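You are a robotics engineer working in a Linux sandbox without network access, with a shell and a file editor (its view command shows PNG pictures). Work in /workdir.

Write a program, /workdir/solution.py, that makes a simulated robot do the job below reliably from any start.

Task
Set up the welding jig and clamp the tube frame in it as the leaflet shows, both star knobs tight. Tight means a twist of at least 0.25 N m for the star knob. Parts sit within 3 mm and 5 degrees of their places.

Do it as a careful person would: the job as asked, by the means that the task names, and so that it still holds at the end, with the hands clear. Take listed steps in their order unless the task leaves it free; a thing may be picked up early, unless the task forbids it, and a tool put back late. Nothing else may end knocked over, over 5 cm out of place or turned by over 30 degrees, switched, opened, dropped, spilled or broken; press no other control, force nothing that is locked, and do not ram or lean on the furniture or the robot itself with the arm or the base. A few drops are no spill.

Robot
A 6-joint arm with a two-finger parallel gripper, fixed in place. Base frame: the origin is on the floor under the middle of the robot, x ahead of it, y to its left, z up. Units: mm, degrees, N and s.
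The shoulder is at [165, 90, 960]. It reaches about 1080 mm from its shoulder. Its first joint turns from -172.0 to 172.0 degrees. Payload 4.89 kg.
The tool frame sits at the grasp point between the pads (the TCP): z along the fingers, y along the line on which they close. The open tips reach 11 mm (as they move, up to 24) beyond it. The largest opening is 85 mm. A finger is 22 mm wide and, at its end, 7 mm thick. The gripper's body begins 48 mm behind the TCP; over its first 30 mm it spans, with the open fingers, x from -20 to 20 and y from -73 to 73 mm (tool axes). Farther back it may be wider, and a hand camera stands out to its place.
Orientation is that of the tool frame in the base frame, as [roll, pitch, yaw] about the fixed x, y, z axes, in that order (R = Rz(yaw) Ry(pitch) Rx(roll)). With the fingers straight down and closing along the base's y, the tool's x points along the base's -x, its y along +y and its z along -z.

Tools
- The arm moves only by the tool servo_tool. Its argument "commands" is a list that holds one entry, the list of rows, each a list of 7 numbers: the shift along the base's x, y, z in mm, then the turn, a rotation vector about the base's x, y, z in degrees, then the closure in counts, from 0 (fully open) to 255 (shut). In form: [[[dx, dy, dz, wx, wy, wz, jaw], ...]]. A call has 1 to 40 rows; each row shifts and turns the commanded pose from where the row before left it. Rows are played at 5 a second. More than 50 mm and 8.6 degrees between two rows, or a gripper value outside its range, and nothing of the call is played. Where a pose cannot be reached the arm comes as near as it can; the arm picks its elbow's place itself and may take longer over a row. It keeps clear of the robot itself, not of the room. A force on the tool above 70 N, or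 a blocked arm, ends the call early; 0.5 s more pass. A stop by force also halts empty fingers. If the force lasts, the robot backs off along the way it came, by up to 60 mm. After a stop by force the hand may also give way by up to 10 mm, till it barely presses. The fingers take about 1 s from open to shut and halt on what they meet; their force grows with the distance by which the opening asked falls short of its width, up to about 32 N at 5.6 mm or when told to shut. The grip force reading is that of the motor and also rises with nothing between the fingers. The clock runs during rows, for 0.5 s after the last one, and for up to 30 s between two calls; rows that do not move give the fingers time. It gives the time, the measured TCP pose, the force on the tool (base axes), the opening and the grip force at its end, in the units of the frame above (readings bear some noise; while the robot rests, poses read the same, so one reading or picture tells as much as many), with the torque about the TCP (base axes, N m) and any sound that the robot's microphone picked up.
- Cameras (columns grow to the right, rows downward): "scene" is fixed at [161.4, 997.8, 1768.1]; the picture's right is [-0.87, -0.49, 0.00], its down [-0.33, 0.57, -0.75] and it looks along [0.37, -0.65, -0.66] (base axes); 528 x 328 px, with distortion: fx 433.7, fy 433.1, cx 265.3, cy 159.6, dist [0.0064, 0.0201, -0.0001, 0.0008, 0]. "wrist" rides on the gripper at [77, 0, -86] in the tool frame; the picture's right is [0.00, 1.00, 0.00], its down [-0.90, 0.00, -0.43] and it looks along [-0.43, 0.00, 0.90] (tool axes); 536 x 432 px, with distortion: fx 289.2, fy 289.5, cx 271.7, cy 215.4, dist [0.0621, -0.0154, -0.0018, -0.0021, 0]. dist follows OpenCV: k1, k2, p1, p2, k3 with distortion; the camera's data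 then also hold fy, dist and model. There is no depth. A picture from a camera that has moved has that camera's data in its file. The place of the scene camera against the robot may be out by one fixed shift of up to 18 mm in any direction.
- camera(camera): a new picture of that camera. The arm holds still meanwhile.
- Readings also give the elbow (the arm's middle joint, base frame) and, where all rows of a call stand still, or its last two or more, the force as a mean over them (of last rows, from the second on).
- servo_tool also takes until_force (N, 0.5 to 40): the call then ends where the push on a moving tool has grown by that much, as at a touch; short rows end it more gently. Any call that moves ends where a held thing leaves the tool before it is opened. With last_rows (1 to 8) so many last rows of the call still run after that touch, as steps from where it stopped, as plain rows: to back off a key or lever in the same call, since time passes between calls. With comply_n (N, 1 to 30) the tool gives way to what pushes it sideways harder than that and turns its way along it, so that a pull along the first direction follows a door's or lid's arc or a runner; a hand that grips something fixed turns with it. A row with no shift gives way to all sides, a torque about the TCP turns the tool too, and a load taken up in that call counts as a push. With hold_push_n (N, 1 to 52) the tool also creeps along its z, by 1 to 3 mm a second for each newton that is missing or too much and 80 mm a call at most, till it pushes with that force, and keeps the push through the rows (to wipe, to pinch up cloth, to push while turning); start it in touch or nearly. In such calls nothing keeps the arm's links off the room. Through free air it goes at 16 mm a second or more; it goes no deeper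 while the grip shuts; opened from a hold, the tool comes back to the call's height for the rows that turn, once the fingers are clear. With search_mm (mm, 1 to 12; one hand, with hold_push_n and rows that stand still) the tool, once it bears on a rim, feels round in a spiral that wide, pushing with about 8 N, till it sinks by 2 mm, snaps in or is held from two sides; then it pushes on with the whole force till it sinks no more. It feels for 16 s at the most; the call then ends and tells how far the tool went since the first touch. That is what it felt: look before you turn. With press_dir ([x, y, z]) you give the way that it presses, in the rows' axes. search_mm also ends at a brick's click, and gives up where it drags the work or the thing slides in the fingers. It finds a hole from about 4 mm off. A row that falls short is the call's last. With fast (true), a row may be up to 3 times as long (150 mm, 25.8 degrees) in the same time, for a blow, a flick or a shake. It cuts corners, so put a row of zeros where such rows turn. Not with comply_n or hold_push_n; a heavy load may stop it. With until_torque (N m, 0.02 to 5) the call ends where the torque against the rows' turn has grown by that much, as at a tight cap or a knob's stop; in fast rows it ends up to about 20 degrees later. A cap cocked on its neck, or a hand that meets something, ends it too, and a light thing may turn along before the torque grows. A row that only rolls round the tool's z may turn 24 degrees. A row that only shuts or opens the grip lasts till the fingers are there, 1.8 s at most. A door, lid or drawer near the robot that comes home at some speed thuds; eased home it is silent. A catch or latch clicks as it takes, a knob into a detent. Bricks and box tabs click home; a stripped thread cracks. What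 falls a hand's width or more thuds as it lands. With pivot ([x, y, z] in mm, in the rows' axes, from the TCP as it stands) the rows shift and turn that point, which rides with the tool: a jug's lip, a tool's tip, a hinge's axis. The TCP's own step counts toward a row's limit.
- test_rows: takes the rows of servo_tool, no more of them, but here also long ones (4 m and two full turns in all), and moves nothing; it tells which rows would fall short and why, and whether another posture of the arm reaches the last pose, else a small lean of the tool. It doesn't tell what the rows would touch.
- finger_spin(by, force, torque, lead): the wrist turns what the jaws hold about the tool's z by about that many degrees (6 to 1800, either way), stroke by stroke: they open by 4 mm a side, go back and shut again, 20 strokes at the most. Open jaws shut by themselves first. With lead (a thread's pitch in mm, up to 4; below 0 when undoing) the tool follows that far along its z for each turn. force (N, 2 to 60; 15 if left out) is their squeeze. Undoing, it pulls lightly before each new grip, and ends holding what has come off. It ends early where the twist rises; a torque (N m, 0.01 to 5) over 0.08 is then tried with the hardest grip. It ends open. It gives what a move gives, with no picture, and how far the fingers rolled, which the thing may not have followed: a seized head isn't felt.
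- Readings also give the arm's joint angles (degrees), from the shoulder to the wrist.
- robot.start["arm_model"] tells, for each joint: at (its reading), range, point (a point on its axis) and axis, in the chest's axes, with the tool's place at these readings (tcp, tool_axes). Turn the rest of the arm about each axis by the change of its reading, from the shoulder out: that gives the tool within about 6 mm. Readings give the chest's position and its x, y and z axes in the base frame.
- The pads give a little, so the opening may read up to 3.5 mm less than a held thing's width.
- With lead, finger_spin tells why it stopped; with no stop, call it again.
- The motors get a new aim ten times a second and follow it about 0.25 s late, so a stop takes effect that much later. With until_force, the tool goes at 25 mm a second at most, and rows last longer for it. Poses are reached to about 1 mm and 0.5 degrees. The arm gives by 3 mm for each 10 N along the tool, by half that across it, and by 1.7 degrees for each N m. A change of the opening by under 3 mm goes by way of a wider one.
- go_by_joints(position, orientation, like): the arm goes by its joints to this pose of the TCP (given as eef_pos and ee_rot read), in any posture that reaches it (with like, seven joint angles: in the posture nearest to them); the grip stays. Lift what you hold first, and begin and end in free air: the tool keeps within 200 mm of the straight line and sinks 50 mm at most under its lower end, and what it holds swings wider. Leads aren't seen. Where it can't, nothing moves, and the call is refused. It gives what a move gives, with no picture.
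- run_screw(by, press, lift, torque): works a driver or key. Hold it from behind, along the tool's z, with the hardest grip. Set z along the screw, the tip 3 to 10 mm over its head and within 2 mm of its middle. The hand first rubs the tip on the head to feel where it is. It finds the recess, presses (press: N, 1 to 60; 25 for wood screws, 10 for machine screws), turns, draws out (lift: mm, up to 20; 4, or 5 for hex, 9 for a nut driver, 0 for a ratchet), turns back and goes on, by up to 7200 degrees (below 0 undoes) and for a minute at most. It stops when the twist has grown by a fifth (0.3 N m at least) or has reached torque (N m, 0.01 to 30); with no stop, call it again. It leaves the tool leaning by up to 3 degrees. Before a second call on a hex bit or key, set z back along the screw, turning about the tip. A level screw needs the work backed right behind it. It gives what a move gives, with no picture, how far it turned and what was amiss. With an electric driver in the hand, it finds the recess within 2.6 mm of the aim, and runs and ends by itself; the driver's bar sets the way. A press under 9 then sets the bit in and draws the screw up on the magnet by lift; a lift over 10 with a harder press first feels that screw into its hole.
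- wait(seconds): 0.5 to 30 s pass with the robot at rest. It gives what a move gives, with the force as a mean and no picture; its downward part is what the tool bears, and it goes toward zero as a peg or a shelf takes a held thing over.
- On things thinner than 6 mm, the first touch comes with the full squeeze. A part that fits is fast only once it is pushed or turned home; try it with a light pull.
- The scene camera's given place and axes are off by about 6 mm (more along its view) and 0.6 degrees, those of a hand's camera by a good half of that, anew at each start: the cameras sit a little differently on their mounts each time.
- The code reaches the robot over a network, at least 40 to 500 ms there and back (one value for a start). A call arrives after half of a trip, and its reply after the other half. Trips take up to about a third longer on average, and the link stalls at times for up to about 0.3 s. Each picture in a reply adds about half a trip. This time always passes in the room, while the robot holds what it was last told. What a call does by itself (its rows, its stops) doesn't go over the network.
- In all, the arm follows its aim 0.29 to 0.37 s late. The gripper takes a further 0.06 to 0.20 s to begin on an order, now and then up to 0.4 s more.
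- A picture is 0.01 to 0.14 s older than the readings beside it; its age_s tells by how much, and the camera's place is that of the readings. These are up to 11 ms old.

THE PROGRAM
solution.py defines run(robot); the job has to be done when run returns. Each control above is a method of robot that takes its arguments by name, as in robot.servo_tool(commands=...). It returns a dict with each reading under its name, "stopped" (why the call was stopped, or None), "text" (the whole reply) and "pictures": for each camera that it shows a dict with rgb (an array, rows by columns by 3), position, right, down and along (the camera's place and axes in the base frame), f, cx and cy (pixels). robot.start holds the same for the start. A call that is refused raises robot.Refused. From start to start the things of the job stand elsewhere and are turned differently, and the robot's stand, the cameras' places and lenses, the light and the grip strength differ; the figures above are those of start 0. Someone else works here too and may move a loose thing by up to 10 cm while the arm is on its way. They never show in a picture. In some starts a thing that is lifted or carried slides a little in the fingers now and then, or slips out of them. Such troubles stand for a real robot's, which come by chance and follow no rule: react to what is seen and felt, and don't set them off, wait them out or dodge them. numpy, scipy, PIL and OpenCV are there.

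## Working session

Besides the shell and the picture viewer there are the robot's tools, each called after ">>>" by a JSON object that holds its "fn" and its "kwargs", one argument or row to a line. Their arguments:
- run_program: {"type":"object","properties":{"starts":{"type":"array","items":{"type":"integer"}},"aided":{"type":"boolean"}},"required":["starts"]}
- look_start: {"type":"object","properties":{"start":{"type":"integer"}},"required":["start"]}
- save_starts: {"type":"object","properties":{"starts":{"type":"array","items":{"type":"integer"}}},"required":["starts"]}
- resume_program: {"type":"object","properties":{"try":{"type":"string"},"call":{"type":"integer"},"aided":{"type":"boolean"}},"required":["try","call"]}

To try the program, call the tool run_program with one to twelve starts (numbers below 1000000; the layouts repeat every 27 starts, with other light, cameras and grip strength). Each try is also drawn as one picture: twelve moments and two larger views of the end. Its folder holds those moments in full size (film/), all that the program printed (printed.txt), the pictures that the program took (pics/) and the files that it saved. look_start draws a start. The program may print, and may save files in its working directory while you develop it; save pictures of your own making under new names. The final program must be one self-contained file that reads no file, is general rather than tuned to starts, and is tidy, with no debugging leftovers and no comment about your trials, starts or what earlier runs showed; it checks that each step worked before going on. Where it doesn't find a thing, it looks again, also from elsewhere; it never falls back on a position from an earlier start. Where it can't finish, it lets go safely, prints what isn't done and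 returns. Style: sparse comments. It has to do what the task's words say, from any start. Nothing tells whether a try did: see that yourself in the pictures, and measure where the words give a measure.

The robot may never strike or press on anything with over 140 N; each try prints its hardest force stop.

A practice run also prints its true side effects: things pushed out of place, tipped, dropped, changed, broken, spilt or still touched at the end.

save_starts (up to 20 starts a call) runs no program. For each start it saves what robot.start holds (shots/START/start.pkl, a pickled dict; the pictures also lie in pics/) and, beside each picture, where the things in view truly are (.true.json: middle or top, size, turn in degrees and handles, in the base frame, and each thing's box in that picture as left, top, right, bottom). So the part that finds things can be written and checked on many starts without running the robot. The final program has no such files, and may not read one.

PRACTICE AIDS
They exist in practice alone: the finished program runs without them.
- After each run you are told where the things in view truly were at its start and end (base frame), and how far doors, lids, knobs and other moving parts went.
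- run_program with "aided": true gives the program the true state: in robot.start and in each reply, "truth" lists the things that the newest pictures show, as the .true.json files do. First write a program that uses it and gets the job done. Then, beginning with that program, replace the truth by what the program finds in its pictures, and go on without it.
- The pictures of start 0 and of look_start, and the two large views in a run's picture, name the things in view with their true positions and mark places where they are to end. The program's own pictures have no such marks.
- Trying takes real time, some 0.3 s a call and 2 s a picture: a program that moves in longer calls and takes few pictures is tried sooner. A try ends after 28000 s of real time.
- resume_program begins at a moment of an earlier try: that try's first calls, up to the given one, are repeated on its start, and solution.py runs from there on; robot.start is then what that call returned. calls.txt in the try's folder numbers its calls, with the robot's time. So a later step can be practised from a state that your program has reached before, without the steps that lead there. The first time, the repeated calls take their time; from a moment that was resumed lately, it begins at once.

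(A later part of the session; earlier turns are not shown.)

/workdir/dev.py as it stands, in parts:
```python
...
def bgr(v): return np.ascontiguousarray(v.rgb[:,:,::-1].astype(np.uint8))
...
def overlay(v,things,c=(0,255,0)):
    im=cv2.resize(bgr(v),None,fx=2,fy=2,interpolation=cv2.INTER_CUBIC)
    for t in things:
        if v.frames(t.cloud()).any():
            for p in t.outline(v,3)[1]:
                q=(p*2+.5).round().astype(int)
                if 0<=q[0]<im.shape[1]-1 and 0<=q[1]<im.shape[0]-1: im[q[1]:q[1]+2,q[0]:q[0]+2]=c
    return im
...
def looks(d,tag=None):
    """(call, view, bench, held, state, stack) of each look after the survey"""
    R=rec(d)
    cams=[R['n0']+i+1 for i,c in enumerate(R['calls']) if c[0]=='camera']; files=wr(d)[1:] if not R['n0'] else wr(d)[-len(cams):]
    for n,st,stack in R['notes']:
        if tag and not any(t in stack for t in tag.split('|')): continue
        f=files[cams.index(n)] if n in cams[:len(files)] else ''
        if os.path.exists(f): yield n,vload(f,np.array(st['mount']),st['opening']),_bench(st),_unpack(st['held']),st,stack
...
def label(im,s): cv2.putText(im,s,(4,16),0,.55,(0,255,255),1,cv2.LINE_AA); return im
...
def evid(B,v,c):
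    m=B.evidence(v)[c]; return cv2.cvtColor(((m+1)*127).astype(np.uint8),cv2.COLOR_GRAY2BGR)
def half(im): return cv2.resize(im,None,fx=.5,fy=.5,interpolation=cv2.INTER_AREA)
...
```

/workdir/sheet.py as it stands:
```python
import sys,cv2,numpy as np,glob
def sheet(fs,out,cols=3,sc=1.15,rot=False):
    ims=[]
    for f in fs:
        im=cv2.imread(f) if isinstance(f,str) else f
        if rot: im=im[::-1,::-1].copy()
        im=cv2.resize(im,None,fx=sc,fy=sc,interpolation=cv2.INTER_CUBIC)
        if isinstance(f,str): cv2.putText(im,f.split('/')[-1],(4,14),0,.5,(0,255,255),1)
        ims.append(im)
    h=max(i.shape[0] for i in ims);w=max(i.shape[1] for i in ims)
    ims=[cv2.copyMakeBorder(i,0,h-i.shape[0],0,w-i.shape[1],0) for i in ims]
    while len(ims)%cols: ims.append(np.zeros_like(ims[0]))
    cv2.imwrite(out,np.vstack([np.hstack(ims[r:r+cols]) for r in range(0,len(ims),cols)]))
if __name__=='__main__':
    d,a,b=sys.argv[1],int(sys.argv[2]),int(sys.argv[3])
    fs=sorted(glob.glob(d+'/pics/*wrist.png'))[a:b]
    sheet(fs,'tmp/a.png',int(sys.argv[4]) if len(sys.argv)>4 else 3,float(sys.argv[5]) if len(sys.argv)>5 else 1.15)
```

>>> {"fn": "run_program", "kwargs": {
  "starts": [5,17,6,21,11,13,14,15,16,18,19,20]
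}}

```text
start 5: the program ran to its end; ended at 1444 s after 635 calls; force stops 0; side effects: none; picture: runs/014_start5/film.png
truly, at the start (base frame, mm): stop pin middle [593.0, -524.0, 766.0], turned 113.0 degrees; stop pin middle [731.0, -254.0, 766.0], turned 9.0 degrees; stop pin middle [737.0, -312.0, 766.0], turned -49.0 degrees; stop pin middle [568.0, -33.0, 766.0], turned 22.0 degrees; stop pin middle [656.0, -573.0, 766.0], turned 77.0 degrees; stop pin middle [708.0, -382.0, 766.0], turned 35.0 degrees; long frame tube middle [706.0, 174.0, 752.0], turned 1.0 degrees; short frame tube middle [715.0, 322.0, 752.0], turned 172.0 degrees; locating pin middle [948.0, -430.0, 773.0], turned -80.0 degrees; hinge barrel middle [889.0, 12.0, 751.0], turned -22.0 degrees; bridge clamp middle [852.0, -342.0, 746.0], turned -13.0 degrees; thick washer middle [777.0, -557.0, 745.0], turned -176.0 degrees; long frame tube middle [837.0, 242.0, 752.0], turned -8.0 degrees; short frame tube middle [696.0, 421.0, 752.0], turned 25.0 degrees; locating pin middle [739.0, -520.0, 750.0], turned 51.0 degrees; hinge barrel middle [583.0, -219.0, 751.0], turned 43.0 degrees
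truly, at the end (base frame, mm): stop pin middle [700.0, -200.0, 776.0], turned 143.0 degrees; stop pin middle [800.0, 100.0, 776.0], turned 82.0 degrees; stop pin middle [850.0, -150.0, 776.0], turned -34.0 degrees; stop pin middle [850.0, 50.0, 776.0], turned 37.0 degrees; stop pin middle [650.0, 50.0, 776.0], turned 125.0 degrees; stop pin middle [650.0, -150.0, 776.0], turned 5.0 degrees; long frame tube middle [825.0, -50.0, 784.0], turned -90.0 degrees; short frame tube middle [750.0, -175.0, 784.0], turned -180.0 degrees; locating pin middle [750.0, 50.0, 783.0], turned -145.0 degrees; hinge barrel middle [750.0, 50.0, 786.0], turned -112.0 degrees; bridge clamp middle [750.0, -101.0, 803.0], turned 90.0 degrees; thick washer middle [750.0, 0.0, 814.0], turned -146.0 degrees; long frame tube middle [675.0, -49.0, 784.0], turned 90.0 degrees; short frame tube middle [750.0, 76.0, 784.0], turned 0.0 degrees; locating pin middle [750.0, -150.0, 783.0], turned -56.0 degrees; hinge barrel middle [749.0, -151.0, 786.0], turned -17.0 degrees
The frame is clamped in the jig and both knobs are tight.
calls 635 cpu 144

start 17: the program ran to its end; ended at 1651 s after 621 calls; force stops 0; side effects: none; picture: runs/014_start17/film.png
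truly, at the start (base frame, mm): stop pin middle [600.0, -100.0, 766.0], turned -124.0 degrees; stop pin middle [1004.0, -350.0, 766.0], turned 77.0 degrees; stop pin middle [590.0, -155.0, 766.0], turned 119.0 degrees; stop pin middle [642.0, -550.0, 766.0], turned 29.0 degrees; stop pin middle [945.0, -407.0, 766.0], turned -131.0 degrees; stop pin middle [942.0, -333.0, 766.0], turned -10.0 degrees; long frame tube middle [740.0, 177.0, 752.0], turned -5.0 degrees; short frame tube middle [695.0, 237.0, 752.0], turned -180.0 degrees; locating pin middle [754.0, -283.0, 750.0], turned -9.0 degrees; hinge barrel middle [573.0, -241.0, 751.0], turned -14.0 degrees; bridge clamp middle [721.0, -486.0, 746.0], turned -10.0 degrees; thick washer middle [570.0, -330.0, 745.0], turned 84.0 degrees; long frame tube middle [955.0, 359.0, 752.0], turned 135.0 degrees; short frame tube middle [570.0, 207.0, 752.0], turned 91.0 degrees; locating pin middle [732.0, -320.0, 773.0], turned 34.0 degrees; hinge barrel middle [873.0, -336.0, 751.0], turned -1.0 degrees
truly, at the end (base frame, mm): stop pin middle [850.0, 50.0, 776.0], turned -124.0 degrees; stop pin middle [650.0, -150.0, 776.0], turned 95.0 degrees; stop pin middle [850.0, -150.0, 776.0], turned 133.0 degrees; stop pin middle [800.0, 100.0, 776.0], turned 90.0 degrees; stop pin middle [650.0, 49.0, 776.0], turned -100.0 degrees; stop pin middle [700.0, -200.0, 776.0], turned 21.0 degrees; long frame tube middle [825.0, -50.0, 784.0], turned -90.0 degrees; short frame tube middle [750.0, -175.0, 784.0], turned 180.0 degrees; locating pin middle [750.0, -150.0, 783.0], turned -56.0 degrees; hinge barrel middle [750.0, 50.0, 786.0], turned -59.0 degrees; bridge clamp middle [750.0, -101.0, 803.0], turned 90.0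 degrees; thick washer middle [750.0, -101.0, 814.0], turned 85.0 degrees; long frame tube middle [675.0, -50.0, 784.0], turned 90.0 degrees; short frame tube middle [751.0, 75.0, 784.0], turned 0.0 degrees; locating pin middle [750.0, 50.0, 783.0], turned -27.0 degrees; hinge barrel middle [750.0, -151.0, 786.0], turned -60.0 degrees
The frame is clamped in the jig and both knobs are tight.
calls 621 cpu 180

start 6: the program ran to its end; ended at 1899 s after 751 calls; force stops 0; side effects: none; picture: runs/014_start6/film.png
truly, at the start (base frame, mm): stop pin middle [346.0, -491.0, 766.0], turned 95.0 degrees; stop pin middle [121.0, -489.0, 766.0], turned 139.0 degrees; stop pin middle [189.0, -485.0, 766.0], turned -97.0 degrees; stop pin middle [426.0, -541.0, 766.0], turned 134.0 degrees; stop pin middle [469.0, -424.0, 766.0], turned 68.0 degrees; stop pin middle [393.0, -237.0, 766.0], turned -83.0 degrees; long frame tube middle [797.0, -114.0, 752.0], turned -42.0 degrees; short frame tube middle [835.0, 76.0, 752.0], turned 138.0 degrees; locating pin middle [641.0, -576.0, 773.0], turned -68.0 degrees; hinge barrel middle [794.0, -298.0, 751.0], turned -30.0 degrees; bridge clamp middle [251.0, -613.0, 746.0], turned -16.0 degrees; thick washer middle [353.0, -556.0, 745.0], turned -45.0 degrees; long frame tube middle [795.0, -20.0, 752.0], turned -46.0 degrees; short frame tube middle [1026.0, -58.0, 752.0], turned 59.0 degrees; locating pin middle [266.0, -337.0, 773.0], turned 90.0 degrees; hinge barrel middle [412.0, -409.0, 751.0], turned -132.0 degrees
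truly, at the end (base frame, mm): stop pin middle [459.0, -318.0, 776.0], turned 110.0 degrees; stop pin middle [460.0, -247.0, 776.0], turned -161.0 degrees; stop pin middle [601.0, -106.0, 776.0], turned -37.0 degrees; stop pin middle [601.0, -389.0, 776.0], turned 164.0 degrees; stop pin middle [743.0, -247.0, 776.0], turned 98.0 degrees; stop pin middle [743.0, -177.0, 776.0], turned -54.0 degrees; long frame tube middle [654.0, -301.0, 784.0], turned -135.0 degrees; short frame tube middle [690.0, -159.0, 784.0], turned -45.0 degrees; locating pin middle [530.0, -318.0, 783.0], turned -101.0 degrees; hinge barrel middle [672.0, -177.0, 786.0], turned 45.0 degrees; bridge clamp middle [566.0, -283.0, 803.0], turned 45.0 degrees; thick washer middle [566.0, -283.0, 814.0], turned 12.0 degrees; long frame tube middle [548.0, -194.0, 784.0], turned 45.0 degrees; short frame tube middle [513.0, -337.0, 784.0], turned 135.0 degrees; locating pin middle [672.0, -177.0, 783.0], turned -147.0 degrees; hinge barrel middle [529.0, -318.0, 786.0], turned 153.0 degrees
The frame is clamped in the jig and both knobs are tight.
calls 751 cpu 192

start 21: the program ran to its end; ended at 2057 s after 960 calls; force stops 0; side effects: none; picture: runs/014_start21/film.png
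truly, at the start (base frame, mm): stop pin middle [445.0, -568.0, 766.0], turned -115.0 degrees; stop pin middle [150.0, -504.0, 766.0], turned 121.0 degrees; stop pin middle [267.0, -662.0, 766.0], turned 64.0 degrees; stop pin middle [196.0, -409.0, 766.0], turned 80.0 degrees; stop pin middle [506.0, -127.0, 766.0], turned -141.0 degrees; stop pin middle [398.0, -210.0, 766.0], turned -59.0 degrees; long frame tube middle [741.0, -54.0, 752.0], turned -42.0 degrees; short frame tube middle [807.0, 57.0, 752.0], turned 135.0 degrees; locating pin middle [512.0, -476.0, 773.0], turned -5.0 degrees; hinge barrel middle [532.0, -564.0, 751.0], turned -110.0 degrees; bridge clamp middle [360.0, -456.0, 746.0], turned -48.0 degrees; thick washer middle [473.0, -521.0, 745.0], turned 4.0 degrees; long frame tube middle [857.0, -78.0, 752.0], turned 136.0 degrees; short frame tube middle [918.0, 135.0, 752.0], turned -130.0 degrees; locating pin middle [361.0, -582.0, 773.0], turned -62.0 degrees; hinge barrel middle [475.0, -449.0, 751.0], turned 128.0 degrees
truly, at the end (base frame, mm): stop pin middle [601.0, -388.0, 776.0], turned -100.0 degrees; stop pin middle [460.0, -318.0, 776.0], turned 151.0 degrees; stop pin middle [459.0, -247.0, 776.0], turned 108.0 degrees; stop pin middle [601.0, -106.0, 776.0], turned 96.0 degrees; stop pin middle [742.0, -247.0, 776.0], turned -141.0 degrees; stop pin middle [743.0, -177.0, 776.0], turned -44.0 degrees; long frame tube middle [547.0, -195.0, 784.0], turned 45.0 degrees; short frame tube middle [689.0, -158.0, 784.0], turned -45.0 degrees; locating pin middle [672.0, -177.0, 783.0], turned 101.0 degrees; hinge barrel middle [530.0, -318.0, 786.0], turned 175.0 degrees; bridge clamp middle [565.0, -283.0, 803.0], turned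 45.0 degrees; thick washer middle [637.0, -212.0, 814.0], turned 34.0 degrees; long frame tube middle [653.0, -301.0, 784.0], turned -135.0 degrees; short frame tube middle [513.0, -336.0, 784.0], turned 135.0 degrees; locating pin middle [530.0, -318.0, 783.0], turned -122.0 degrees; hinge barrel middle [672.0, -176.0, 786.0], turned -126.0 degrees
Not done: the washer is no longer where it was; still to be mounted: washer, star knob, star knob
calls 960 cpu 361

start 11: the program ran to its end; ended at 1767 s after 741 calls; force stops 0; side effects: none; picture: runs/014_start11/film.png
truly, at the start (base frame, mm): stop pin middle [884.0, -384.0, 766.0], turned 60.0 degrees; stop pin middle [584.0, -427.0, 766.0], turned -117.0 degrees; stop pin middle [618.0, -576.0, 766.0], turned -108.0 degrees; stop pin middle [639.0, -293.0, 766.0], turned 173.0 degrees; stop pin middle [788.0, -401.0, 766.0], turned -123.0 degrees; stop pin middle [856.0, -289.0, 766.0], turned -106.0 degrees; long frame tube middle [783.0, 146.0, 752.0], turned 0.0 degrees; short frame tube middle [656.0, 343.0, 752.0], turned 35.0 degrees; locating pin middle [865.0, -626.0, 773.0], turned -120.0 degrees; hinge barrel middle [994.0, -259.0, 751.0], turned 134.0 degrees; bridge clamp middle [733.0, -410.0, 746.0], turned 0.0 degrees; thick washer middle [856.0, -463.0, 745.0], turned -8.0 degrees; long frame tube middle [750.0, 200.0, 752.0], turned 1.0 degrees; short frame tube middle [793.0, 447.0, 752.0], turned 102.0 degrees; locating pin middle [803.0, -308.0, 773.0], turned 163.0 degrees; hinge barrel middle [828.0, -549.0, 751.0], turned 2.0 degrees
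truly, at the end (base frame, mm): stop pin middle [650.0, 0.0, 776.0], turned 75.0 degrees; stop pin middle [700.0, -250.0, 776.0], turned -102.0 degrees; stop pin middle [850.0, -200.0, 776.0], turned -78.0 degrees; stop pin middle [800.0, 50.0, 776.0], turned -96.0 degrees; stop pin middle [850.0, 0.0, 776.0], turned -94.0 degrees; stop pin middle [650.0, -200.0, 776.0], turned -45.0 degrees; long frame tube middle [825.0, -102.0, 784.0], turned -90.0 degrees; short frame tube middle [751.0, 27.0, 784.0], turned -1.0 degrees; locating pin middle [750.0, -200.0, 783.0], turned 180.0 degrees; hinge barrel middle [750.0, -200.0, 786.0], turned -34.0 degrees; bridge clamp middle [749.0, -50.0, 803.0], turned 90.0 degrees; thick washer middle [750.0, -51.0, 814.0], turned 37.0 degrees; long frame tube middle [675.0, -99.0, 784.0], turned 90.0 degrees; short frame tube middle [750.0, -225.0, 784.0], turned 180.0 degrees; locating pin middle [750.0, 0.0, 783.0], turned 105.0 degrees; hinge barrel middle [749.0, 0.0, 786.0], turned 56.0 degrees
The frame is clamped in the jig and both knobs are tight.
calls 741 cpu 188

start 13: the program ran to its end; ended at 2135 s after 1071 calls; force stops 0; side effects: none; picture: runs/014_start13/film.png
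truly, at the start (base frame, mm): stop pin middle [560.0, 108.0, 766.0], turned -16.0 degrees; stop pin middle [905.0, -254.0, 766.0], turned -114.0 degrees; stop pin middle [617.0, -557.0, 766.0], turned 11.0 degrees; stop pin middle [562.0, -128.0, 766.0], turned 51.0 degrees; stop pin middle [595.0, -513.0, 766.0], turned 80.0 degrees; stop pin middle [534.0, -332.0, 766.0], turned -147.0 degrees; long frame tube middle [653.0, 177.0, 752.0], turned 2.0 degrees; short frame tube middle [637.0, 455.0, 752.0], turned -158.0 degrees; locating pin middle [861.0, -483.0, 773.0], turned 3.0 degrees; hinge barrel middle [888.0, -10.0, 751.0], turned 63.0 degrees; bridge clamp middle [683.0, -344.0, 746.0], turned 3.0 degrees; thick washer middle [843.0, -392.0, 745.0], turned -20.0 degrees; long frame tube middle [706.0, 240.0, 752.0], turned -8.0 degrees; short frame tube middle [641.0, 329.0, 752.0], turned -177.0 degrees; locating pin middle [688.0, -481.0, 773.0], turned 20.0 degrees; hinge barrel middle [734.0, -548.0, 751.0], turned 35.0 degrees
truly, at the end (base frame, mm): stop pin middle [750.0, 100.0, 776.0], turned -11.0 degrees; stop pin middle [600.0, -150.0, 776.0], turned -79.0 degrees; stop pin middle [800.0, -150.0, 776.0], turned 56.0 degrees; stop pin middle [650.0, -200.0, 776.0], turned 21.0 degrees; stop pin middle [800.0, 50.0, 776.0], turned 142.0 degrees; stop pin middle [600.0, 50.0, 776.0], turned -119.0 degrees; long frame tube middle [775.0, -50.0, 784.0], turned -90.0 degrees; short frame tube middle [700.0, -175.0, 784.0], turned -180.0 degrees; locating pin middle [700.0, -150.0, 783.0], turned -41.0 degrees; hinge barrel middle [700.0, 50.0, 786.0], turned 168.0 degrees; bridge clamp middle [700.0, -1.0, 803.0], turned 90.0 degrees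; thick washer middle [700.0, -100.0, 814.0], turned -5.0 degrees; long frame tube middle [624.0, -49.0, 784.0], turned 90.0 degrees; short frame tube middle [700.0, 76.0, 784.0], turned 0.0 degrees; locating pin middle [700.0, 50.0, 783.0], turned 153.0 degrees; hinge barrel middle [700.0, -149.0, 786.0], turned -10.0 degrees
Not done: no star knob is to be seen; still to be mounted: star knob
calls 1071 cpu 312

start 14: the program ran to its end; ended at 1567 s after 642 calls; force stops 0; side effects: none; picture: runs/014_start14/film.png
truly, at the start (base frame, mm): stop pin middle [531.0, 44.0, 766.0], turned 152.0 degrees; stop pin middle [533.0, -91.0, 766.0], turned 39.0 degrees; stop pin middle [571.0, -150.0, 766.0], turned -13.0 degrees; stop pin middle [895.0, -41.0, 766.0], turned 130.0 degrees; stop pin middle [725.0, -378.0, 766.0], turned -23.0 degrees; stop pin middle [788.0, -359.0, 766.0], turned 35.0 degrees; long frame tube middle [737.0, 290.0, 752.0], turned -6.0 degrees; short frame tube middle [607.0, 423.0, 752.0], turned 177.0 degrees; locating pin middle [706.0, -466.0, 773.0], turned -160.0 degrees; hinge barrel middle [815.0, -172.0, 751.0], turned -157.0 degrees; bridge clamp middle [679.0, -224.0, 746.0], turned -166.0 degrees; thick washer middle [853.0, -126.0, 745.0], turned 78.0 degrees; long frame tube middle [700.0, 350.0, 752.0], turned 1.0 degrees; short frame tube middle [598.0, 572.0, 752.0], turned 33.0 degrees; locating pin middle [842.0, -233.0, 773.0], turned -114.0 degrees; hinge barrel middle [612.0, -449.0, 751.0], turned 122.0 degrees
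truly, at the end (base frame, mm): stop pin middle [750.0, 200.0, 776.0], turned 169.0 degrees; stop pin middle [800.0, -50.0, 776.0], turned 54.0 degrees; stop pin middle [650.0, -100.0, 776.0], turned 48.0 degrees; stop pin middle [800.0, 150.0, 776.0], turned 145.0 degrees; stop pin middle [600.0, 150.0, 776.0], turned 22.0 degrees; stop pin middle [600.0, -50.0, 776.0], turned 50.0 degrees; long frame tube middle [776.0, 50.0, 784.0], turned -90.0 degrees; short frame tube middle [700.0, -75.0, 784.0], turned 180.0 degrees; locating pin middle [700.0, -50.0, 783.0], turned 155.0 degrees; hinge barrel middle [700.0, 150.0, 786.0], turned -36.0 degrees; bridge clamp middle [701.0, -1.0, 803.0], turned -90.0 degrees; thick washer middle [700.0, 100.0, 814.0], turned 93.0 degrees; long frame tube middle [625.0, 50.0, 784.0], turned 90.0 degrees; short frame tube middle [700.0, 176.0, 784.0], turned 0.0 degrees; locating pin middle [700.0, 150.0, 783.0], turned 10.0 degrees; hinge barrel middle [700.0, -51.0, 786.0], turned 77.0 degrees
The frame is clamped in the jig and both knobs are tight.
calls 642 cpu 143

start 15: the program ran to its end; ended at 2858 s after 1487 calls; force stops 0; side effects: jig short on the floor; picture: runs/014_start15/film.png
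truly, at the start (base frame, mm): stop pin middle [688.0, 90.0, 766.0], turned -5.0 degrees; stop pin middle [666.0, 190.0, 766.0], turned 7.0 degrees; stop pin middle [472.0, 338.0, 766.0], turned -118.0 degrees; stop pin middle [328.0, 340.0, 766.0], turned -162.0 degrees; stop pin middle [782.0, 459.0, 766.0], turned -126.0 degrees; stop pin middle [754.0, 225.0, 766.0], turned 13.0 degrees; long frame tube middle [262.0, 723.0, 752.0], turned 35.0 degrees; short frame tube middle [145.0, 850.0, 752.0], turned -175.0 degrees; locating pin middle [722.0, 277.0, 773.0], turned 38.0 degrees; hinge barrel middle [510.0, 641.0, 751.0], turned 168.0 degrees; bridge clamp middle [589.0, 308.0, 746.0], turned 49.0 degrees; thick washer middle [504.0, 157.0, 745.0], turned -27.0 degrees; long frame tube middle [212.0, 775.0, 752.0], turned 48.0 degrees; short frame tube middle [-54.0, 878.0, 752.0], turned 24.0 degrees; locating pin middle [405.0, 290.0, 773.0], turned -157.0 degrees; hinge barrel middle [735.0, 367.0, 751.0], turned -62.0 degrees
truly, at the end (base frame, mm): stop pin middle [389.0, 389.0, 776.0], turned 25.0 degrees; stop pin middle [460.0, 388.0, 776.0], turned 37.0 degrees; stop pin middle [318.0, 672.0, 776.0], turned -11.0 degrees; stop pin middle [389.0, 672.0, 776.0], turned -131.0 degrees; stop pin middle [530.0, 531.0, 776.0], turned -125.0 degrees; stop pin middle [248.0, 531.0, 776.0], turned 72.0 degrees; long frame tube middle [443.0, 583.0, 784.0], turned -45.0 degrees; short frame tube middle [302.0, 620.0, 784.0], turned 45.0 degrees; locating pin middle [722.0, 277.0, 773.0], turned 38.0 degrees; hinge barrel middle [510.0, 641.0, 751.0], turned 168.0 degrees; bridge clamp middle [589.0, 308.0, 746.0], turned 49.0 degrees; thick washer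 middle [504.0, 157.0, 745.0], turned -27.0 degrees; long frame tube middle [336.0, 477.0, 784.0], turned 135.0 degrees; short frame tube middle [40.0, 628.0, 12.0], turned 111.0 degrees; locating pin middle [405.0, 290.0, 773.0], turned -157.0 degrees; hinge barrel middle [735.0, 367.0, 751.0], turned -62.0 degrees
Not done: no short tube is to be seen; still to be mounted: short tube, locating pin, locating pin, hinge barrel, hinge barrel, bridge clamp, bridge clamp, washer, washer, star knob, star knob
calls 1487 cpu 556

start 16: the program ran to its end; ended at 1734 s after 743 calls; force stops 0; side effects: none; picture: runs/014_start16/film.png
truly, at the start (base frame, mm): stop pin middle [530.0, -362.0, 766.0], turned -66.0 degrees; stop pin middle [767.0, -359.0, 766.0], turned 16.0 degrees; stop pin middle [822.0, -243.0, 766.0], turned 175.0 degrees; stop pin middle [754.0, -507.0, 766.0], turned 11.0 degrees; stop pin middle [632.0, -438.0, 766.0], turned 63.0 degrees; stop pin middle [878.0, -89.0, 766.0], turned -104.0 degrees; long frame tube middle [752.0, 221.0, 752.0], turned -2.0 degrees; short frame tube middle [762.0, 371.0, 752.0], turned -3.0 degrees; locating pin middle [608.0, -484.0, 773.0], turned -147.0 degrees; hinge barrel middle [847.0, -199.0, 751.0], turned 178.0 degrees; bridge clamp middle [702.0, -295.0, 746.0], turned -2.0 degrees; long frame tube middle [738.0, 302.0, 752.0], turned 0.0 degrees; short frame tube middle [589.0, 536.0, 752.0], turned 127.0 degrees; locating pin middle [801.0, -304.0, 773.0], turned 90.0 degrees; hinge barrel middle [537.0, -459.0, 751.0], turned -71.0 degrees; bridge clamp middle [903.0, -465.0, 746.0], turned -18.0 degrees
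truly, at the end (base frame, mm): stop pin middle [650.0, -151.0, 776.0], turned -82.0 degrees; stop pin middle [800.0, -100.0, 776.0], turned 31.0 degrees; stop pin middle [600.0, -100.0, 776.0], turned -41.0 degrees; stop pin middle [600.0, 100.0, 776.0], turned 146.0 degrees; stop pin middle [750.0, 150.0, 776.0], turned 155.0 degrees; stop pin middle [800.0, 100.0, 776.0], turned -83.0 degrees; long frame tube middle [624.0, 1.0, 784.0], turned 90.0 degrees; short frame tube middle [702.0, 125.0, 784.0], turned 0.0 degrees; locating pin middle [700.0, -101.0, 783.0], turned 168.0 degrees; hinge barrel middle [699.0, 99.0, 786.0], turned -79.0 degrees; bridge clamp middle [700.0, 50.0, 803.0], turned 90.0 degrees; thick washer middle [701.0, -50.0, 814.0], turned 3.0 degrees; long frame tube middle [775.0, 0.0, 784.0], turned -90.0 degrees; short frame tube middle [700.0, -126.0, 784.0], turned 180.0 degrees; locating pin middle [700.0, 100.0, 783.0], turned -151.0 degrees; hinge barrel middle [699.0, -101.0, 786.0], turned -102.0 degrees
The frame is clamped in the jig and both knobs are tight.
calls 743 cpu 207

start 18: the program ran to its end; ended at 538 s after 210 calls; force stops 0; side effects: none; picture: runs/014_start18/film.png
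truly, at the start (base frame, mm): stop pin middle [568.0, -444.0, 766.0], turned 177.0 degrees; stop pin middle [480.0, -480.0, 766.0], turned 13.0 degrees; stop pin middle [535.0, -515.0, 766.0], turned -171.0 degrees; stop pin middle [499.0, -188.0, 766.0], turned 27.0 degrees; stop pin middle [857.0, -228.0, 766.0], turned -136.0 degrees; stop pin middle [471.0, -312.0, 766.0], turned -35.0 degrees; long frame tube middle [618.0, 240.0, 752.0], turned -3.0 degrees; short frame tube middle [591.0, 314.0, 752.0], turned 176.0 degrees; locating pin middle [656.0, -476.0, 773.0], turned 47.0 degrees; hinge barrel middle [642.0, -421.0, 751.0], turned 11.0 degrees; bridge clamp middle [633.0, -310.0, 746.0], turned 0.0 degrees; thick washer middle [829.0, -52.0, 745.0], turned -66.0 degrees; long frame tube middle [833.0, 313.0, 752.0], turned 9.0 degrees; short frame tube middle [607.0, 532.0, 752.0], turned 147.0 degrees; locating pin middle [720.0, -267.0, 773.0], turned 86.0 degrees; hinge barrel middle [759.0, -309.0, 751.0], turned 4.0 degrees
truly, at the end (base frame, mm): stop pin middle [568.0, -444.0, 766.0], turned 177.0 degrees; stop pin middle [600.0, -150.0, 776.0], turned 43.0 degrees; stop pin middle [550.0, 100.0, 776.0], turned -111.0 degrees; stop pin middle [750.0, -100.0, 776.0], turned 12.0 degrees; stop pin middle [750.0, 100.0, 776.0], turned -106.0 degrees; stop pin middle [700.0, 150.0, 776.0], turned -20.0 degrees; long frame tube middle [618.0, 240.0, 752.0], turned -3.0 degrees; short frame tube middle [591.0, 314.0, 752.0], turned 176.0 degrees; locating pin middle [656.0, -476.0, 773.0], turned 47.0 degrees; hinge barrel middle [642.0, -421.0, 751.0], turned 11.0 degrees; bridge clamp middle [633.0, -310.0, 746.0], turned 0.0 degrees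; thick washer middle [829.0, -52.0, 745.0], turned -66.0 degrees; long frame tube middle [833.0, 313.0, 752.0], turned 9.0 degrees; short frame tube middle [607.0, 532.0, 752.0], turned 147.0 degrees; locating pin middle [720.0, -267.0, 773.0], turned 86.0 degrees; hinge barrel middle [759.0, -309.0, 751.0], turned 4.0 degrees
Not done: the stop pin is no longer where it was; still to be mounted: stop pin, long tube, long tube, short tube, short tube, locating pin, locating pin, hinge barrel, hinge barrel, bridge clamp, bridge clamp, washer, washer, star knob, star knob
calls 210 cpu 113

start 19: the program ran to its end; ended at 1527 s after 567 calls; force stops 0; side effects: none; picture: runs/014_start19/film.png
truly, at the start (base frame, mm): stop pin middle [836.0, -365.0, 766.0], turned 164.0 degrees; stop pin middle [538.0, 90.0, 766.0], turned 21.0 degrees; stop pin middle [810.0, -236.0, 766.0], turned -123.0 degrees; stop pin middle [745.0, -277.0, 766.0], turned -173.0 degrees; stop pin middle [897.0, -282.0, 766.0], turned 63.0 degrees; stop pin middle [780.0, -350.0, 766.0], turned -51.0 degrees; long frame tube middle [814.0, 216.0, 752.0], turned -6.0 degrees; short frame tube middle [709.0, 392.0, 752.0], turned -167.0 degrees; locating pin middle [503.0, -281.0, 773.0], turned -165.0 degrees; hinge barrel middle [878.0, -208.0, 751.0], turned -78.0 degrees; bridge clamp middle [692.0, -297.0, 746.0], turned 179.0 degrees; thick washer middle [778.0, -443.0, 745.0], turned 147.0 degrees; long frame tube middle [731.0, 308.0, 752.0], turned -1.0 degrees; short frame tube middle [966.0, 372.0, 752.0], turned 98.0 degrees; locating pin middle [599.0, -503.0, 773.0], turned -115.0 degrees; hinge barrel middle [520.0, -337.0, 751.0], turned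 97.0 degrees
truly, at the end (base frame, mm): stop pin middle [600.0, -100.0, 776.0], turned 164.0 degrees; stop pin middle [800.0, 100.0, 776.0], turned 12.0 degrees; stop pin middle [800.0, -100.0, 776.0], turned -108.0 degrees; stop pin middle [750.0, 150.0, 776.0], turned -147.0 degrees; stop pin middle [600.0, 100.0, 776.0], turned 94.0 degrees; stop pin middle [650.0, -150.0, 776.0], turned -50.0 degrees; long frame tube middle [719.0, 97.0, 799.0], turned 37.0 degrees; short frame tube middle [709.0, 392.0, 752.0], turned -167.0 degrees; locating pin middle [503.0, -281.0, 773.0], turned -165.0 degrees; hinge barrel middle [878.0, -208.0, 751.0], turned -78.0 degrees; bridge clamp middle [692.0, -297.0, 746.0], turned 179.0 degrees; thick washer middle [778.0, -443.0, 745.0], turned 147.0 degrees; long frame tube middle [774.0, -2.0, 784.0], turned -90.0 degrees; short frame tube middle [966.0, 372.0, 752.0], turned 98.0 degrees; locating pin middle [599.0, -503.0, 773.0], turned -115.0 degrees; hinge barrel middle [520.0, -337.0, 751.0], turned 97.0 degrees
Not done: no long tube is to be seen; still to be mounted: long tube, short tube, short tube, locating pin, locating pin, hinge barrel, hinge barrel, bridge clamp, bridge clamp, washer, washer, star knob, star knob
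calls 567 cpu 1387

start 20: the program ran to its end; ended at 2771 s after 1280 calls; force stops 0; side effects: none; picture: runs/014_start20/film.png
truly, at the start (base frame, mm): stop pin middle [631.0, -450.0, 766.0], turned -178.0 degrees; stop pin middle [788.0, -482.0, 766.0], turned 166.0 degrees; stop pin middle [742.0, -190.0, 770.0], turned -111.0 degrees; stop pin middle [807.0, -232.0, 766.0], turned 119.0 degrees; stop pin middle [710.0, -456.0, 766.0], turned 38.0 degrees; stop pin middle [972.0, -183.0, 766.0], turned 123.0 degrees; long frame tube middle [820.0, 223.0, 752.0], turned -3.0 degrees; short frame tube middle [775.0, 402.0, 752.0], turned 155.0 degrees; locating pin middle [572.0, -482.0, 773.0], turned -144.0 degrees; hinge barrel middle [590.0, -96.0, 751.0], turned -75.0 degrees; bridge clamp middle [742.0, -312.0, 746.0], turned 3.0 degrees; thick washer middle [567.0, -372.0, 745.0], turned -135.0 degrees; long frame tube middle [751.0, 296.0, 752.0], turned 4.0 degrees; short frame tube middle [729.0, 535.0, 752.0], turned 2.0 degrees; locating pin middle [787.0, -301.0, 773.0], turned -95.0 degrees; hinge barrel middle [774.0, -553.0, 751.0], turned -60.0 degrees
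truly, at the end (base frame, mm): stop pin middle [700.0, -151.0, 776.0], turned -149.0 degrees; stop pin middle [800.0, 150.0, 776.0], turned -147.0 degrees; stop pin middle [650.0, 100.0, 776.0], turned -21.0 degrees; stop pin middle [850.0, 100.0, 776.0], turned 148.0 degrees; stop pin middle [850.0, -100.0, 776.0], turned 68.0 degrees; stop pin middle [650.0, -100.0, 776.0], turned 124.0 degrees; long frame tube middle [675.0, 0.0, 784.0], turned 90.0 degrees; short frame tube middle [749.0, -125.0, 784.0], turned -180.0 degrees; locating pin middle [750.0, 100.0, 783.0], turned 11.0 degrees; hinge barrel middle [590.0, -96.0, 751.0], turned -75.0 degrees; bridge clamp middle [742.0, -312.0, 746.0], turned 3.0 degrees; thick washer middle [567.0, -372.0, 745.0], turned -135.0 degrees; long frame tube middle [825.0, 0.0, 784.0], turned -90.0 degrees; short frame tube middle [750.0, 126.0, 784.0], turned 0.0 degrees; locating pin middle [712.0, 7.0, 782.0], turned -61.0 degrees; hinge barrel middle [774.0, -553.0, 751.0], turned -60.0 degrees
Not done: no locating pin is to be seen; still to be mounted: locating pin, hinge barrel, hinge barrel, bridge clamp, bridge clamp, washer, washer, star knob, star knob
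calls 1280 cpu 742
```

```bash
cd /workdir; python summ.py 014 | cut -c1-1500; du -sh runs/014_start5 runs/014_start15
```

```text
014_start5 found 20 112sto-2 n n 235sho4 n n 325shift locating pin 353+locating pin@[661,210,750]ax[0.99,-0,-0.12]q0.99 353shift locating pin 378+locating pin@[659,211,773]q0.99 454bri14>0 556shift star knob 582+star knob@[641,250,754]~q1.00 582shift star knob 601+star knob@[641,250,753]q0.99 END[] 

014_start6 found 20 62sto-2 117sto-2 136sto19>-2 n n n n 320INJECT locating pin 323!injected drop 326+locating pin@[599,-207,782]ax[-0,0,-0.12]q0.78 344+locating pin@[600,-207,782]ax[-0.69,0.71,-0.12]q0.65 351+locating pin@[599,-207,785]ax[-0.69,0.71,-0.15]~q0.81 351shift locating pin 363low-7 373+locating pin@[699,22,773]q0.98 380!row 7: held thing 383+washer@[700,21,745]q1.00 394+locating pin@[698,22,773]q0.95 401+locating pin@[698,22,773]q0.98 407INJECT locating pin 410!injected drop 413+locating pin@[706,-67,750]ax[-0.02,-0.99,-0.12]q0.82 419+locating pin@[706,-67,750]ax[-0.02,-0.99,-0.12]q0.95 441shift locating pin 467+locating pin@[693,28,750]ax[0.86,-0,-0.12]q0.98 467shift locating pin 491+locating pin@[693,27,773]q1.00 n n 584bri14>0 622!row 22: held thin 626+washer@[474,-368,752]ax[-0.97,0.26,0]q0.80 633+washer@[430,-387,745]q0.92 n n 731sta11 END[] 

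014_start11 found 20 56sto-2 78sto-2 100sto-2 140sto-2 158sto18>-2 n n n 283+short tube@[841,372,752]q0.99,short tube@[642,40,784]ax[1,-0,0]q0.70 283!fingers missed short tube n n 364loc-2 378INJECT hinge barrel 381!injected drop 384+hinge barrel@[760,-88,783]q1.00 390+hinge barrel@[760,-88,783]q1.00 408nudge hinge barrel>-6 428INJECT hinge barrel 431!injected drop 445+washer@[962,-185,745]q0.96,hinge barrel@[965,-113,751]ax[-0.05,-1,0]q0.63 452+hinge barrel@[968,-111,751]ax[0.87,0.49,0]q0.70 452shift hinge barrel 465low2 474+hinge barrel@[620,280,751]ax[0.21,-0.98,0]q0.67,hinge barrel@[781,324,751]ax[0.29,0.96,0]q0.63 474shift hinge barrel 476+hinge barrel@[616,296,751]q1.00 482+hinge barrel@[620,279,751]ax[-0.96,-0.27,0]q0.61 482!hinge barrel is no longer where it was 482shift hinge barrel 493low3 502+hinge barrel@[619,279,751]ax[0,0.95,0]q0.68 502shift hinge barrel 526+hinge barrel@[619,280,751]q1.00 n 573shift bridge clamp 602+bridge clamp@[679,180,746]q0.98 621bri14>-0 n END[] 

014_start13 found 20 50!row 12: held thin 53+stop pin@[925,-217,752]ax[0.46,0.89,0]q0.96 58+stop pin@[926,-217,752]ax[0.47,0.88,0]q0.99 71sto-2 135sto-2 154sto-2 159shift stop pin 185+stop pin@[570,-548,752]ax[1,0.01,0]q0.92 185shift stop pin 215+stop pin@[570,510,766]q1.00 227sto-2 n n n 357!row 8: held thing 360+short tube@[624,488,752]ax[-0.38,0.92,0]q1.00 366+short tube@[623,488,752]ax[0.38,-0.93,0]q1.00 366shift short tube 389+short tube@[586,372,752]ax[1,-0.09,0]q0.99 389shift short tube 418+short tube@[587,369,752]ax[1,-0.04,0]q0.98 418shift short tube 430!row 12: held thin 433+short tube@[622,366,752]q0.98 439+short tube@[622,366,752]q0.95 n 500loc-2 592bri14>-0 616bri14>0 685INJECT star knob 688!injected drop 774shift star knob 800+star knob@[630,269,753]q0.98,star knob@[817,-23,790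]ax[0.84,0.54,0]q0.90 824shift star knob 826!star knob is no longer where it was 989!no star knob is to be seen 1070!no star knob is to be seen 

014_start14 found 20 68sto-2 86sto-2 140sto-2 n n 230+short tube@[671,525,752]q0.96 230!fingers missed short tube n n n n 332loc17>-2 413INJECT bridge clamp 416!injected drop 419+bridge clamp@[722,25,778]q0.86 426+bridge clamp@[711,31,803]~q1.00 426shift bridge clamp 448+bridge clamp@[611,350,746]q0.98 466bri14>0 483INJECT bridge clamp 486!injected drop 489+bridge clamp@[680,-222,746]q0.98 495+bridge clamp@[680,-223,746]q0.98 586shift star knob 610+star knob@[610,310,753]q1.00 END[] 

014_start15 found 20 68sto-2 83sto-2 118sto20>-0 149INJECT long tube 152!injected drop 156+long tube@[205,833,752]ax[0,-0.92,0]q0.99 162+long tube@[206,833,752]ax[-0,0.92,0]q0.94 n 191shift long tube 216+long tube@[53,727,752]ax[-0.86,-0.52,0]q1.00 216shift long tube 224!row 8: held thing 227+long tube@[79,742,752]q0.99 233+long tube@[78,742,752]q0.99 n 278INJECT short tube 281!injected drop 284+short tube@[135,799,752]ax[-0.56,0.83,0]q0.99 290+short tube@[136,799,752]ax[-0.55,0.83,0]q1.00 305sho3 n n 335shift short tube 360+short tube@[83,672,752]ax[0.86,0.51,0]q1.00 360shift short tube 384+short tube@[84,670,752]ax[0.87,0.49,0]q1.00 384shift short tube 408+short tube@[79,670,752]ax[0.85,0.53,0]q1.00 408shift short tube 436+short tube@[82,671,752]ax[-0.87,-0.49,0]q1.00 436shift short tube 444!row 11: held thin 447+short tube@[138,700,752]ax[0.92,0,0]q0.99 453+short tube@[138,700,752]ax[-0.92,-0,0]q0.92 453shift short tube 477+short tube@[61,658,752]ax[0.87,0.49,0]q0.89 477shift short tube 502+short tube@[63,659,752]ax[-0.85,-0.52,0]q0.97 502shift short tube 530+short tube@[59,658,752]ax[0.89,0.45,0]q0.89 530shift short tube 558+short tube@[55,655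,752]ax[0.87,0.49,0]q0.89 558shift short tube 584+short tube@[61,659,752]ax[-0.84,-0.54,0]q0.98 584shift short tube 606+short tube@[61,658,752]ax[0.86,0.52,0]q0.94 606shift short tube 615!row 8: held thing 618+short tube@[62,657,752]ax[-0.85,-0.52,0]q1.00 624+short tube@[62,657,752]ax[0.85,0.52,0]q1.00 624shift short tube 647+short t

014_start16 found 20 49!row 8: held thing 53+stop pin@[877,-92,766]q1.00 59+stop pin@[876,-92,766]q0.99 69sto-2 79INJECT stop pin 82!injected drop 86+hinge barrel@[856,-182,751]q1.00,stop pin@[829,-210,752]ax[0.43,0,0]q1.00 92+stop pin@[828,-210,752]ax[0.42,0.91,0]q0.99 105sto-2 119INJECT stop pin 123!injected drop 126+stop pin@[747,33,784]ax[-0.05,-1,0]q0.98 132+stop pin@[747,34,784]ax[-0.06,-1,0]q1.00 161INJECT stop pin 164!injected drop 167+stop pin@[600,-240,788]q1.00 173+stop pin@[600,-239,788]q0.91 182sto-3 187shift stop pin 210+stop pin@[570,260,766]q1.00 224sto-2 229shift stop pin 248+stop pin@[708,-479,752]ax[-0.49,0.87,0]q0.99 248shift stop pin 259low-5 268+stop pin@[709,-500,766]q1.00 301lon3 n 328!row 9: held thing 331+long tube@[753,197,784]ax[-0.01,-1,0]q0.71 337+long tube@[751,197,754]ax[-0.01,-0.94,0.35]~q0.98 337shift long tube 347!row 15: held thin 350+long tube@[717,239,752]q0.99 356+long tube@[716,239,752]q0.99 n n n n 489loc-2 507loc-2 n 579shift bridge clamp 600+bridge clamp@[789,-320,746]q0.99 615bri14>0 n 688shift star knob 710+star knob@[590,339,753]q1.00 END[] 

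014_start17 found 21 124sto-2 168sto18>-4 n n n n 335loc-2 340shift locating pin 364+locating pin@[638,247,750]ax[-0,-0.99,-0.12]q0.99 364shift locating pin 391+locating pin@[639,249,773]q1.00 404loc-2 501bri14>-0 END[] 

014_start18 found 20 57sto-2 77sto-2 126sto19>-2 136!stop pin is no longer where it was 138+stop pin@[569,-444,766]q1.00 144+stop pin@[568,-444,766]q0.86 146+stop pin@[569,-448,766]ax[0,0,-1]q0.61 152+stop pin@[568,-444,766]q0.87 152!stop pin is no longer where it was 154+stop pin@[569,-448,766]ax[0,0,-1]q0.61 160+stop pin@[568,-444,766]q0.89 160!stop pin is no longer where it was 162+stop pin@[569,-448,766]ax[0,0,-1]q0.61 168+stop pin@[568,-444,766]q0.88 168!stop pin is no longer where it was 170+stop pin@[569,-448,766]ax[0,0,-1]q0.63 176+stop pin@[568,-444,766]q0.85 176!stop pin is no longer where it was 178+stop pin@[569,-448,766]ax[0,0,-1]q0.63 184+stop pin@[568,-444,766]q0.88 184!stop pin is no longer where it was 186+stop pin@[569,-448,766]ax[0,0,-1]q0.63 192+stop pin@[568,-444,766]q0.86 192!stop pin is no longer where it was 194+stop pin@[569,-448,766]ax[0,0,-1]q0.62 200+stop pin@[568,-444,766]q0.86 200!stop pin is no longer where it was 202+stop pin@[569,-448,766]ax[0,0,-1]q0.62 208+stop pin@[568,-444,766]q0.86 208!stop pin is no longer where it was 

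014_start19 found 19 111sto18>-2 159+locating pin@[709,175,782]ax[-0.99,-0,-0.12]q0.62 n 199INJECT long tube 202!injected drop 205+long tube@[711,97,784]ax[-0.59,0.81,0]q0.87,locating pin@[861,188,750]ax[0.71,0.69,-0.12]q0.80 248+locating pin@[503,-280,773]q0.90 266+long tube@[718,97,798]ax[0.53,-0.78,0.34]~q0.80 356+long tube@[718,97,798]ax[0.53,-0.77,0.36]~q0.80 385!no long tube is to be seen 387+long tube@[733,112,784]ax[0.59,-0.81,0]q0.77,washer@[611,21,777]q0.92 453+long tube@[718,97,797]ax[0.53,-0.78,0.34]~q0.81 564!no long tube is to be seen 

014_start20 found 20 65sto18>-2 90sto18>-2 111sto-2 130sto17>-2 154sto-3 172sto-2 n n 262INJECT short tube 265!injected drop 269+short tube@[728,486,752]q0.99 276+short tube@[728,486,752]q0.96,short tube@[635,142,784]ax[1,-0.02,0]q0.89,short tube@[786,163,784]ax[-0.01,1,0] 276shift short tube 278!short tube is no longer where it was n n n n 402!row 29: held thin 438+locating pin@[711,7,781]ax[-0.13,-0.98,-0.12]q0.68 444+locating pin@[654,403,749]ax[0.24,-0.96,-0.12]q0.61 451!row 8: held thing 454+washer@[570,-485,744]q1.00 468+locating pin@[567,-484,772]q0.95 474+locating pin@[567,-484,772]q1.00 493shift locating pin 496!locating pin is no longer where it was 498+locating pin@[678,173,781]ax[0.99,-0.05,-0.12]q0.60 504+star knob@[631,417,757]ax[0.73,0.69,0]q0.63 538+locating pin@[711,8,781]ax[-0.13,-0.98,-0.12]q0.66 561+locating pin@[711,6,781]ax[-0.13,-0.98,-0.12]q0.63 634+locating pin@[711,7,781]ax[-0.12,-0.98,-0.12]q0.68 660+locating pin@[711,6,781]ax[-0.13,-0.98,-0.12]q0.69 692!no locating pin is to be seen 695+locating pin@[711,7,781]ax[0.09,0.99,-0.12]q0.61 736+locating pin@[711,7,781]ax[-0.13,-0.98,-0.12]q0.69 743+locating pin@[655,409,749]ax[0.03,0.99,-0.12]q0.75 743shift locating pin 745+star knob@[632,424,752]q1.00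 745!locating pin is no longer where it was 784+locating pin@[711,7,781]ax[-0.12,-0.98,-0.12]q0.69 811+locating pin@[711,7,781]ax[-0.13,-0.98,-0.12]q0.67 880+locating pin@[711,8,781]ax[-0.13,-0.98,-0.12]q0.67 887+locating pin@[653,408,749]ax[-0.23,0.97,-0.1

014_start21 found 20 127sto18>-2 151sto-2 n n n n 296loc-2 314loc-2 397bri14>-0 411INJECT washer 414!injected drop 417+washer@[635,-345,784]ax[-0,0.71,0]q1.00 423+washer@[1046,-1,752]ax[-0.51,0.86,0]q0.82,washer@[963,174,745]q0.73,washer@[995,75,752]ax[-0,0.71,0]q0.69 443!washer is no longer where it was 513+washer@[638,-349,777]q1.00 549+washer@[629,-337,809]ax[-0,0.91,0]~q0.86 555+washer@[1010,61,745]q0.62,washer@[1042,39,745]q0.62 557!washer is no longer where it was 627+washer@[639,-348,784]ax[-0.86,0.51,0]q1.00 633+washer@[1058,22,745]q0.71 635!washer is no longer where it was 667+washer@[629,-336,809]ax[-0.38,0.92,0.09]~q0.86 673+washer@[1095,-54,745]q0.75,washer@[913,131,745]q0.92,washer@[1048,-32,745]q0.64 675!washer is no longer where it was 677!washer is no longer where it was 707+washer@[630,-336,809]ax[-0.41,0.91,0]~q0.82 713+washer@[1034,31,745]q0.67 715!washer is no longer where it was 727+washer@[799,-204,784]ax[-0.69,-0.72,0]q0.61 769+washer@[645,-327,784]ax[-0.98,0.21,0]q1.00 797+washer@[638,-349,777]q1.00 803+washer@[979,159,745]q0.78 805!washer is no longer where it was 875+washer@[638,-348,784]ax[-0,0.71,0]q1.00 911+washer@[629,-337,809]ax[-0.39,0.92,0.09]~q0.89 917+washer@[961,128,745]q0.62 919!washer is no longer where it was 951+washer@[629,-337,809]ax[-0,0.91,0]~q0.83 957+washer@[987,153,745]q0.80 959!washer is no longer where it was 

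42M	runs/014_start5
113M	runs/014_start15
```

```bash
cd /workdir && cat > t26.py <<'E'
# t26.py RUN n1,n2,.. colour : pictures with overlay of known loose things and evidence
from dev import *
import sys
d=sys.argv[1]; ns=list(map(int,sys.argv[2].split(','))); col=sys.argv[3] if len(sys.argv)>3 else None
ims=[]
for n,v,B,held,st,stack in looks(d):
    if n in ns:
        ims.append(label(half(overlay(v,B.loose+B.mounted)) if not os.environ.get('RAW') else bgr(v),f'{n} {stack[-2]}'))
        if col: ims.append(evid(B,v,col))
sheet(ims,'tmp/a.png',int(os.environ.get('C',4)),float(os.environ.get('S',.8)))
E
grep -E '^(13[3-9]|14[0-6]) (>|<|!|cam)' runs/014_start18/log.txt | cut -c1-200; rm -f tmp/a.png; python t26.py 014_start18 136,138,144,146 brass
```

```text
133 cam
133 < jig_offset [0.02, -0.14, 0.0]
133 < seat_on_jig 0.75
133 < measure True
133 > errors stop pin@[550.2, 99.7, 776.6]
133 < errors [0.00, 0.00]
133 > mount stop pin [-100.0, -100.0, -20.0]
133 > choose stop pin [550.3, -100.3, 752.3]
133 < choose stop pin@[568.5, -443.7, 766.3]q0.75
133 > take stop pin@[568.5, -443.7, 766.3]q0.75 [550.3, -100.3, 752.3]
133 > inspect stop pin@[568.5, -443.7, 766.3]q0.75 [568.5, -443.7, 865.3]
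136 cam
136 < observe []
136 ! inspect the stop pin is no longer where it was
136 ! take the stop pin is no longer where it was
136 ! mount the stop pin is no longer where it was
136 > recover
136 > search stop pin
138 cam
138 < observe [stop pin@[569.2, -444.6, 766.3]q1.00]
138 > study stop pin@[569.2, -444.6, 766.3]q1.00
140 cam
142 cam
144 cam
144 < observe [stop pin@[568.6, -444.3, 766.3]q0.86]
144 > mount stop pin [-100.0, -100.0, -20.0]
144 > choose stop pin [550.3, -100.3, 752.3]
144 < choose stop pin@[568.6, -444.3, 766.3]q0.86
144 > take stop pin@[568.6, -444.3, 766.3]q0.86 [550.3, -100.3, 752.3]
144 > inspect stop pin@[568.6, -444.3, 766.3]q0.86 [568.6, -444.3, 865.3]
146 cam
146 < observe [stop pin@[569.7, -448.3, 766.3]ax[0.0, 0.0, -1.0]q0.61]
146 > study stop pin@[569.7, -448.3, 766.3]ax[0.0, 0.0, -1.0]q0.61
```

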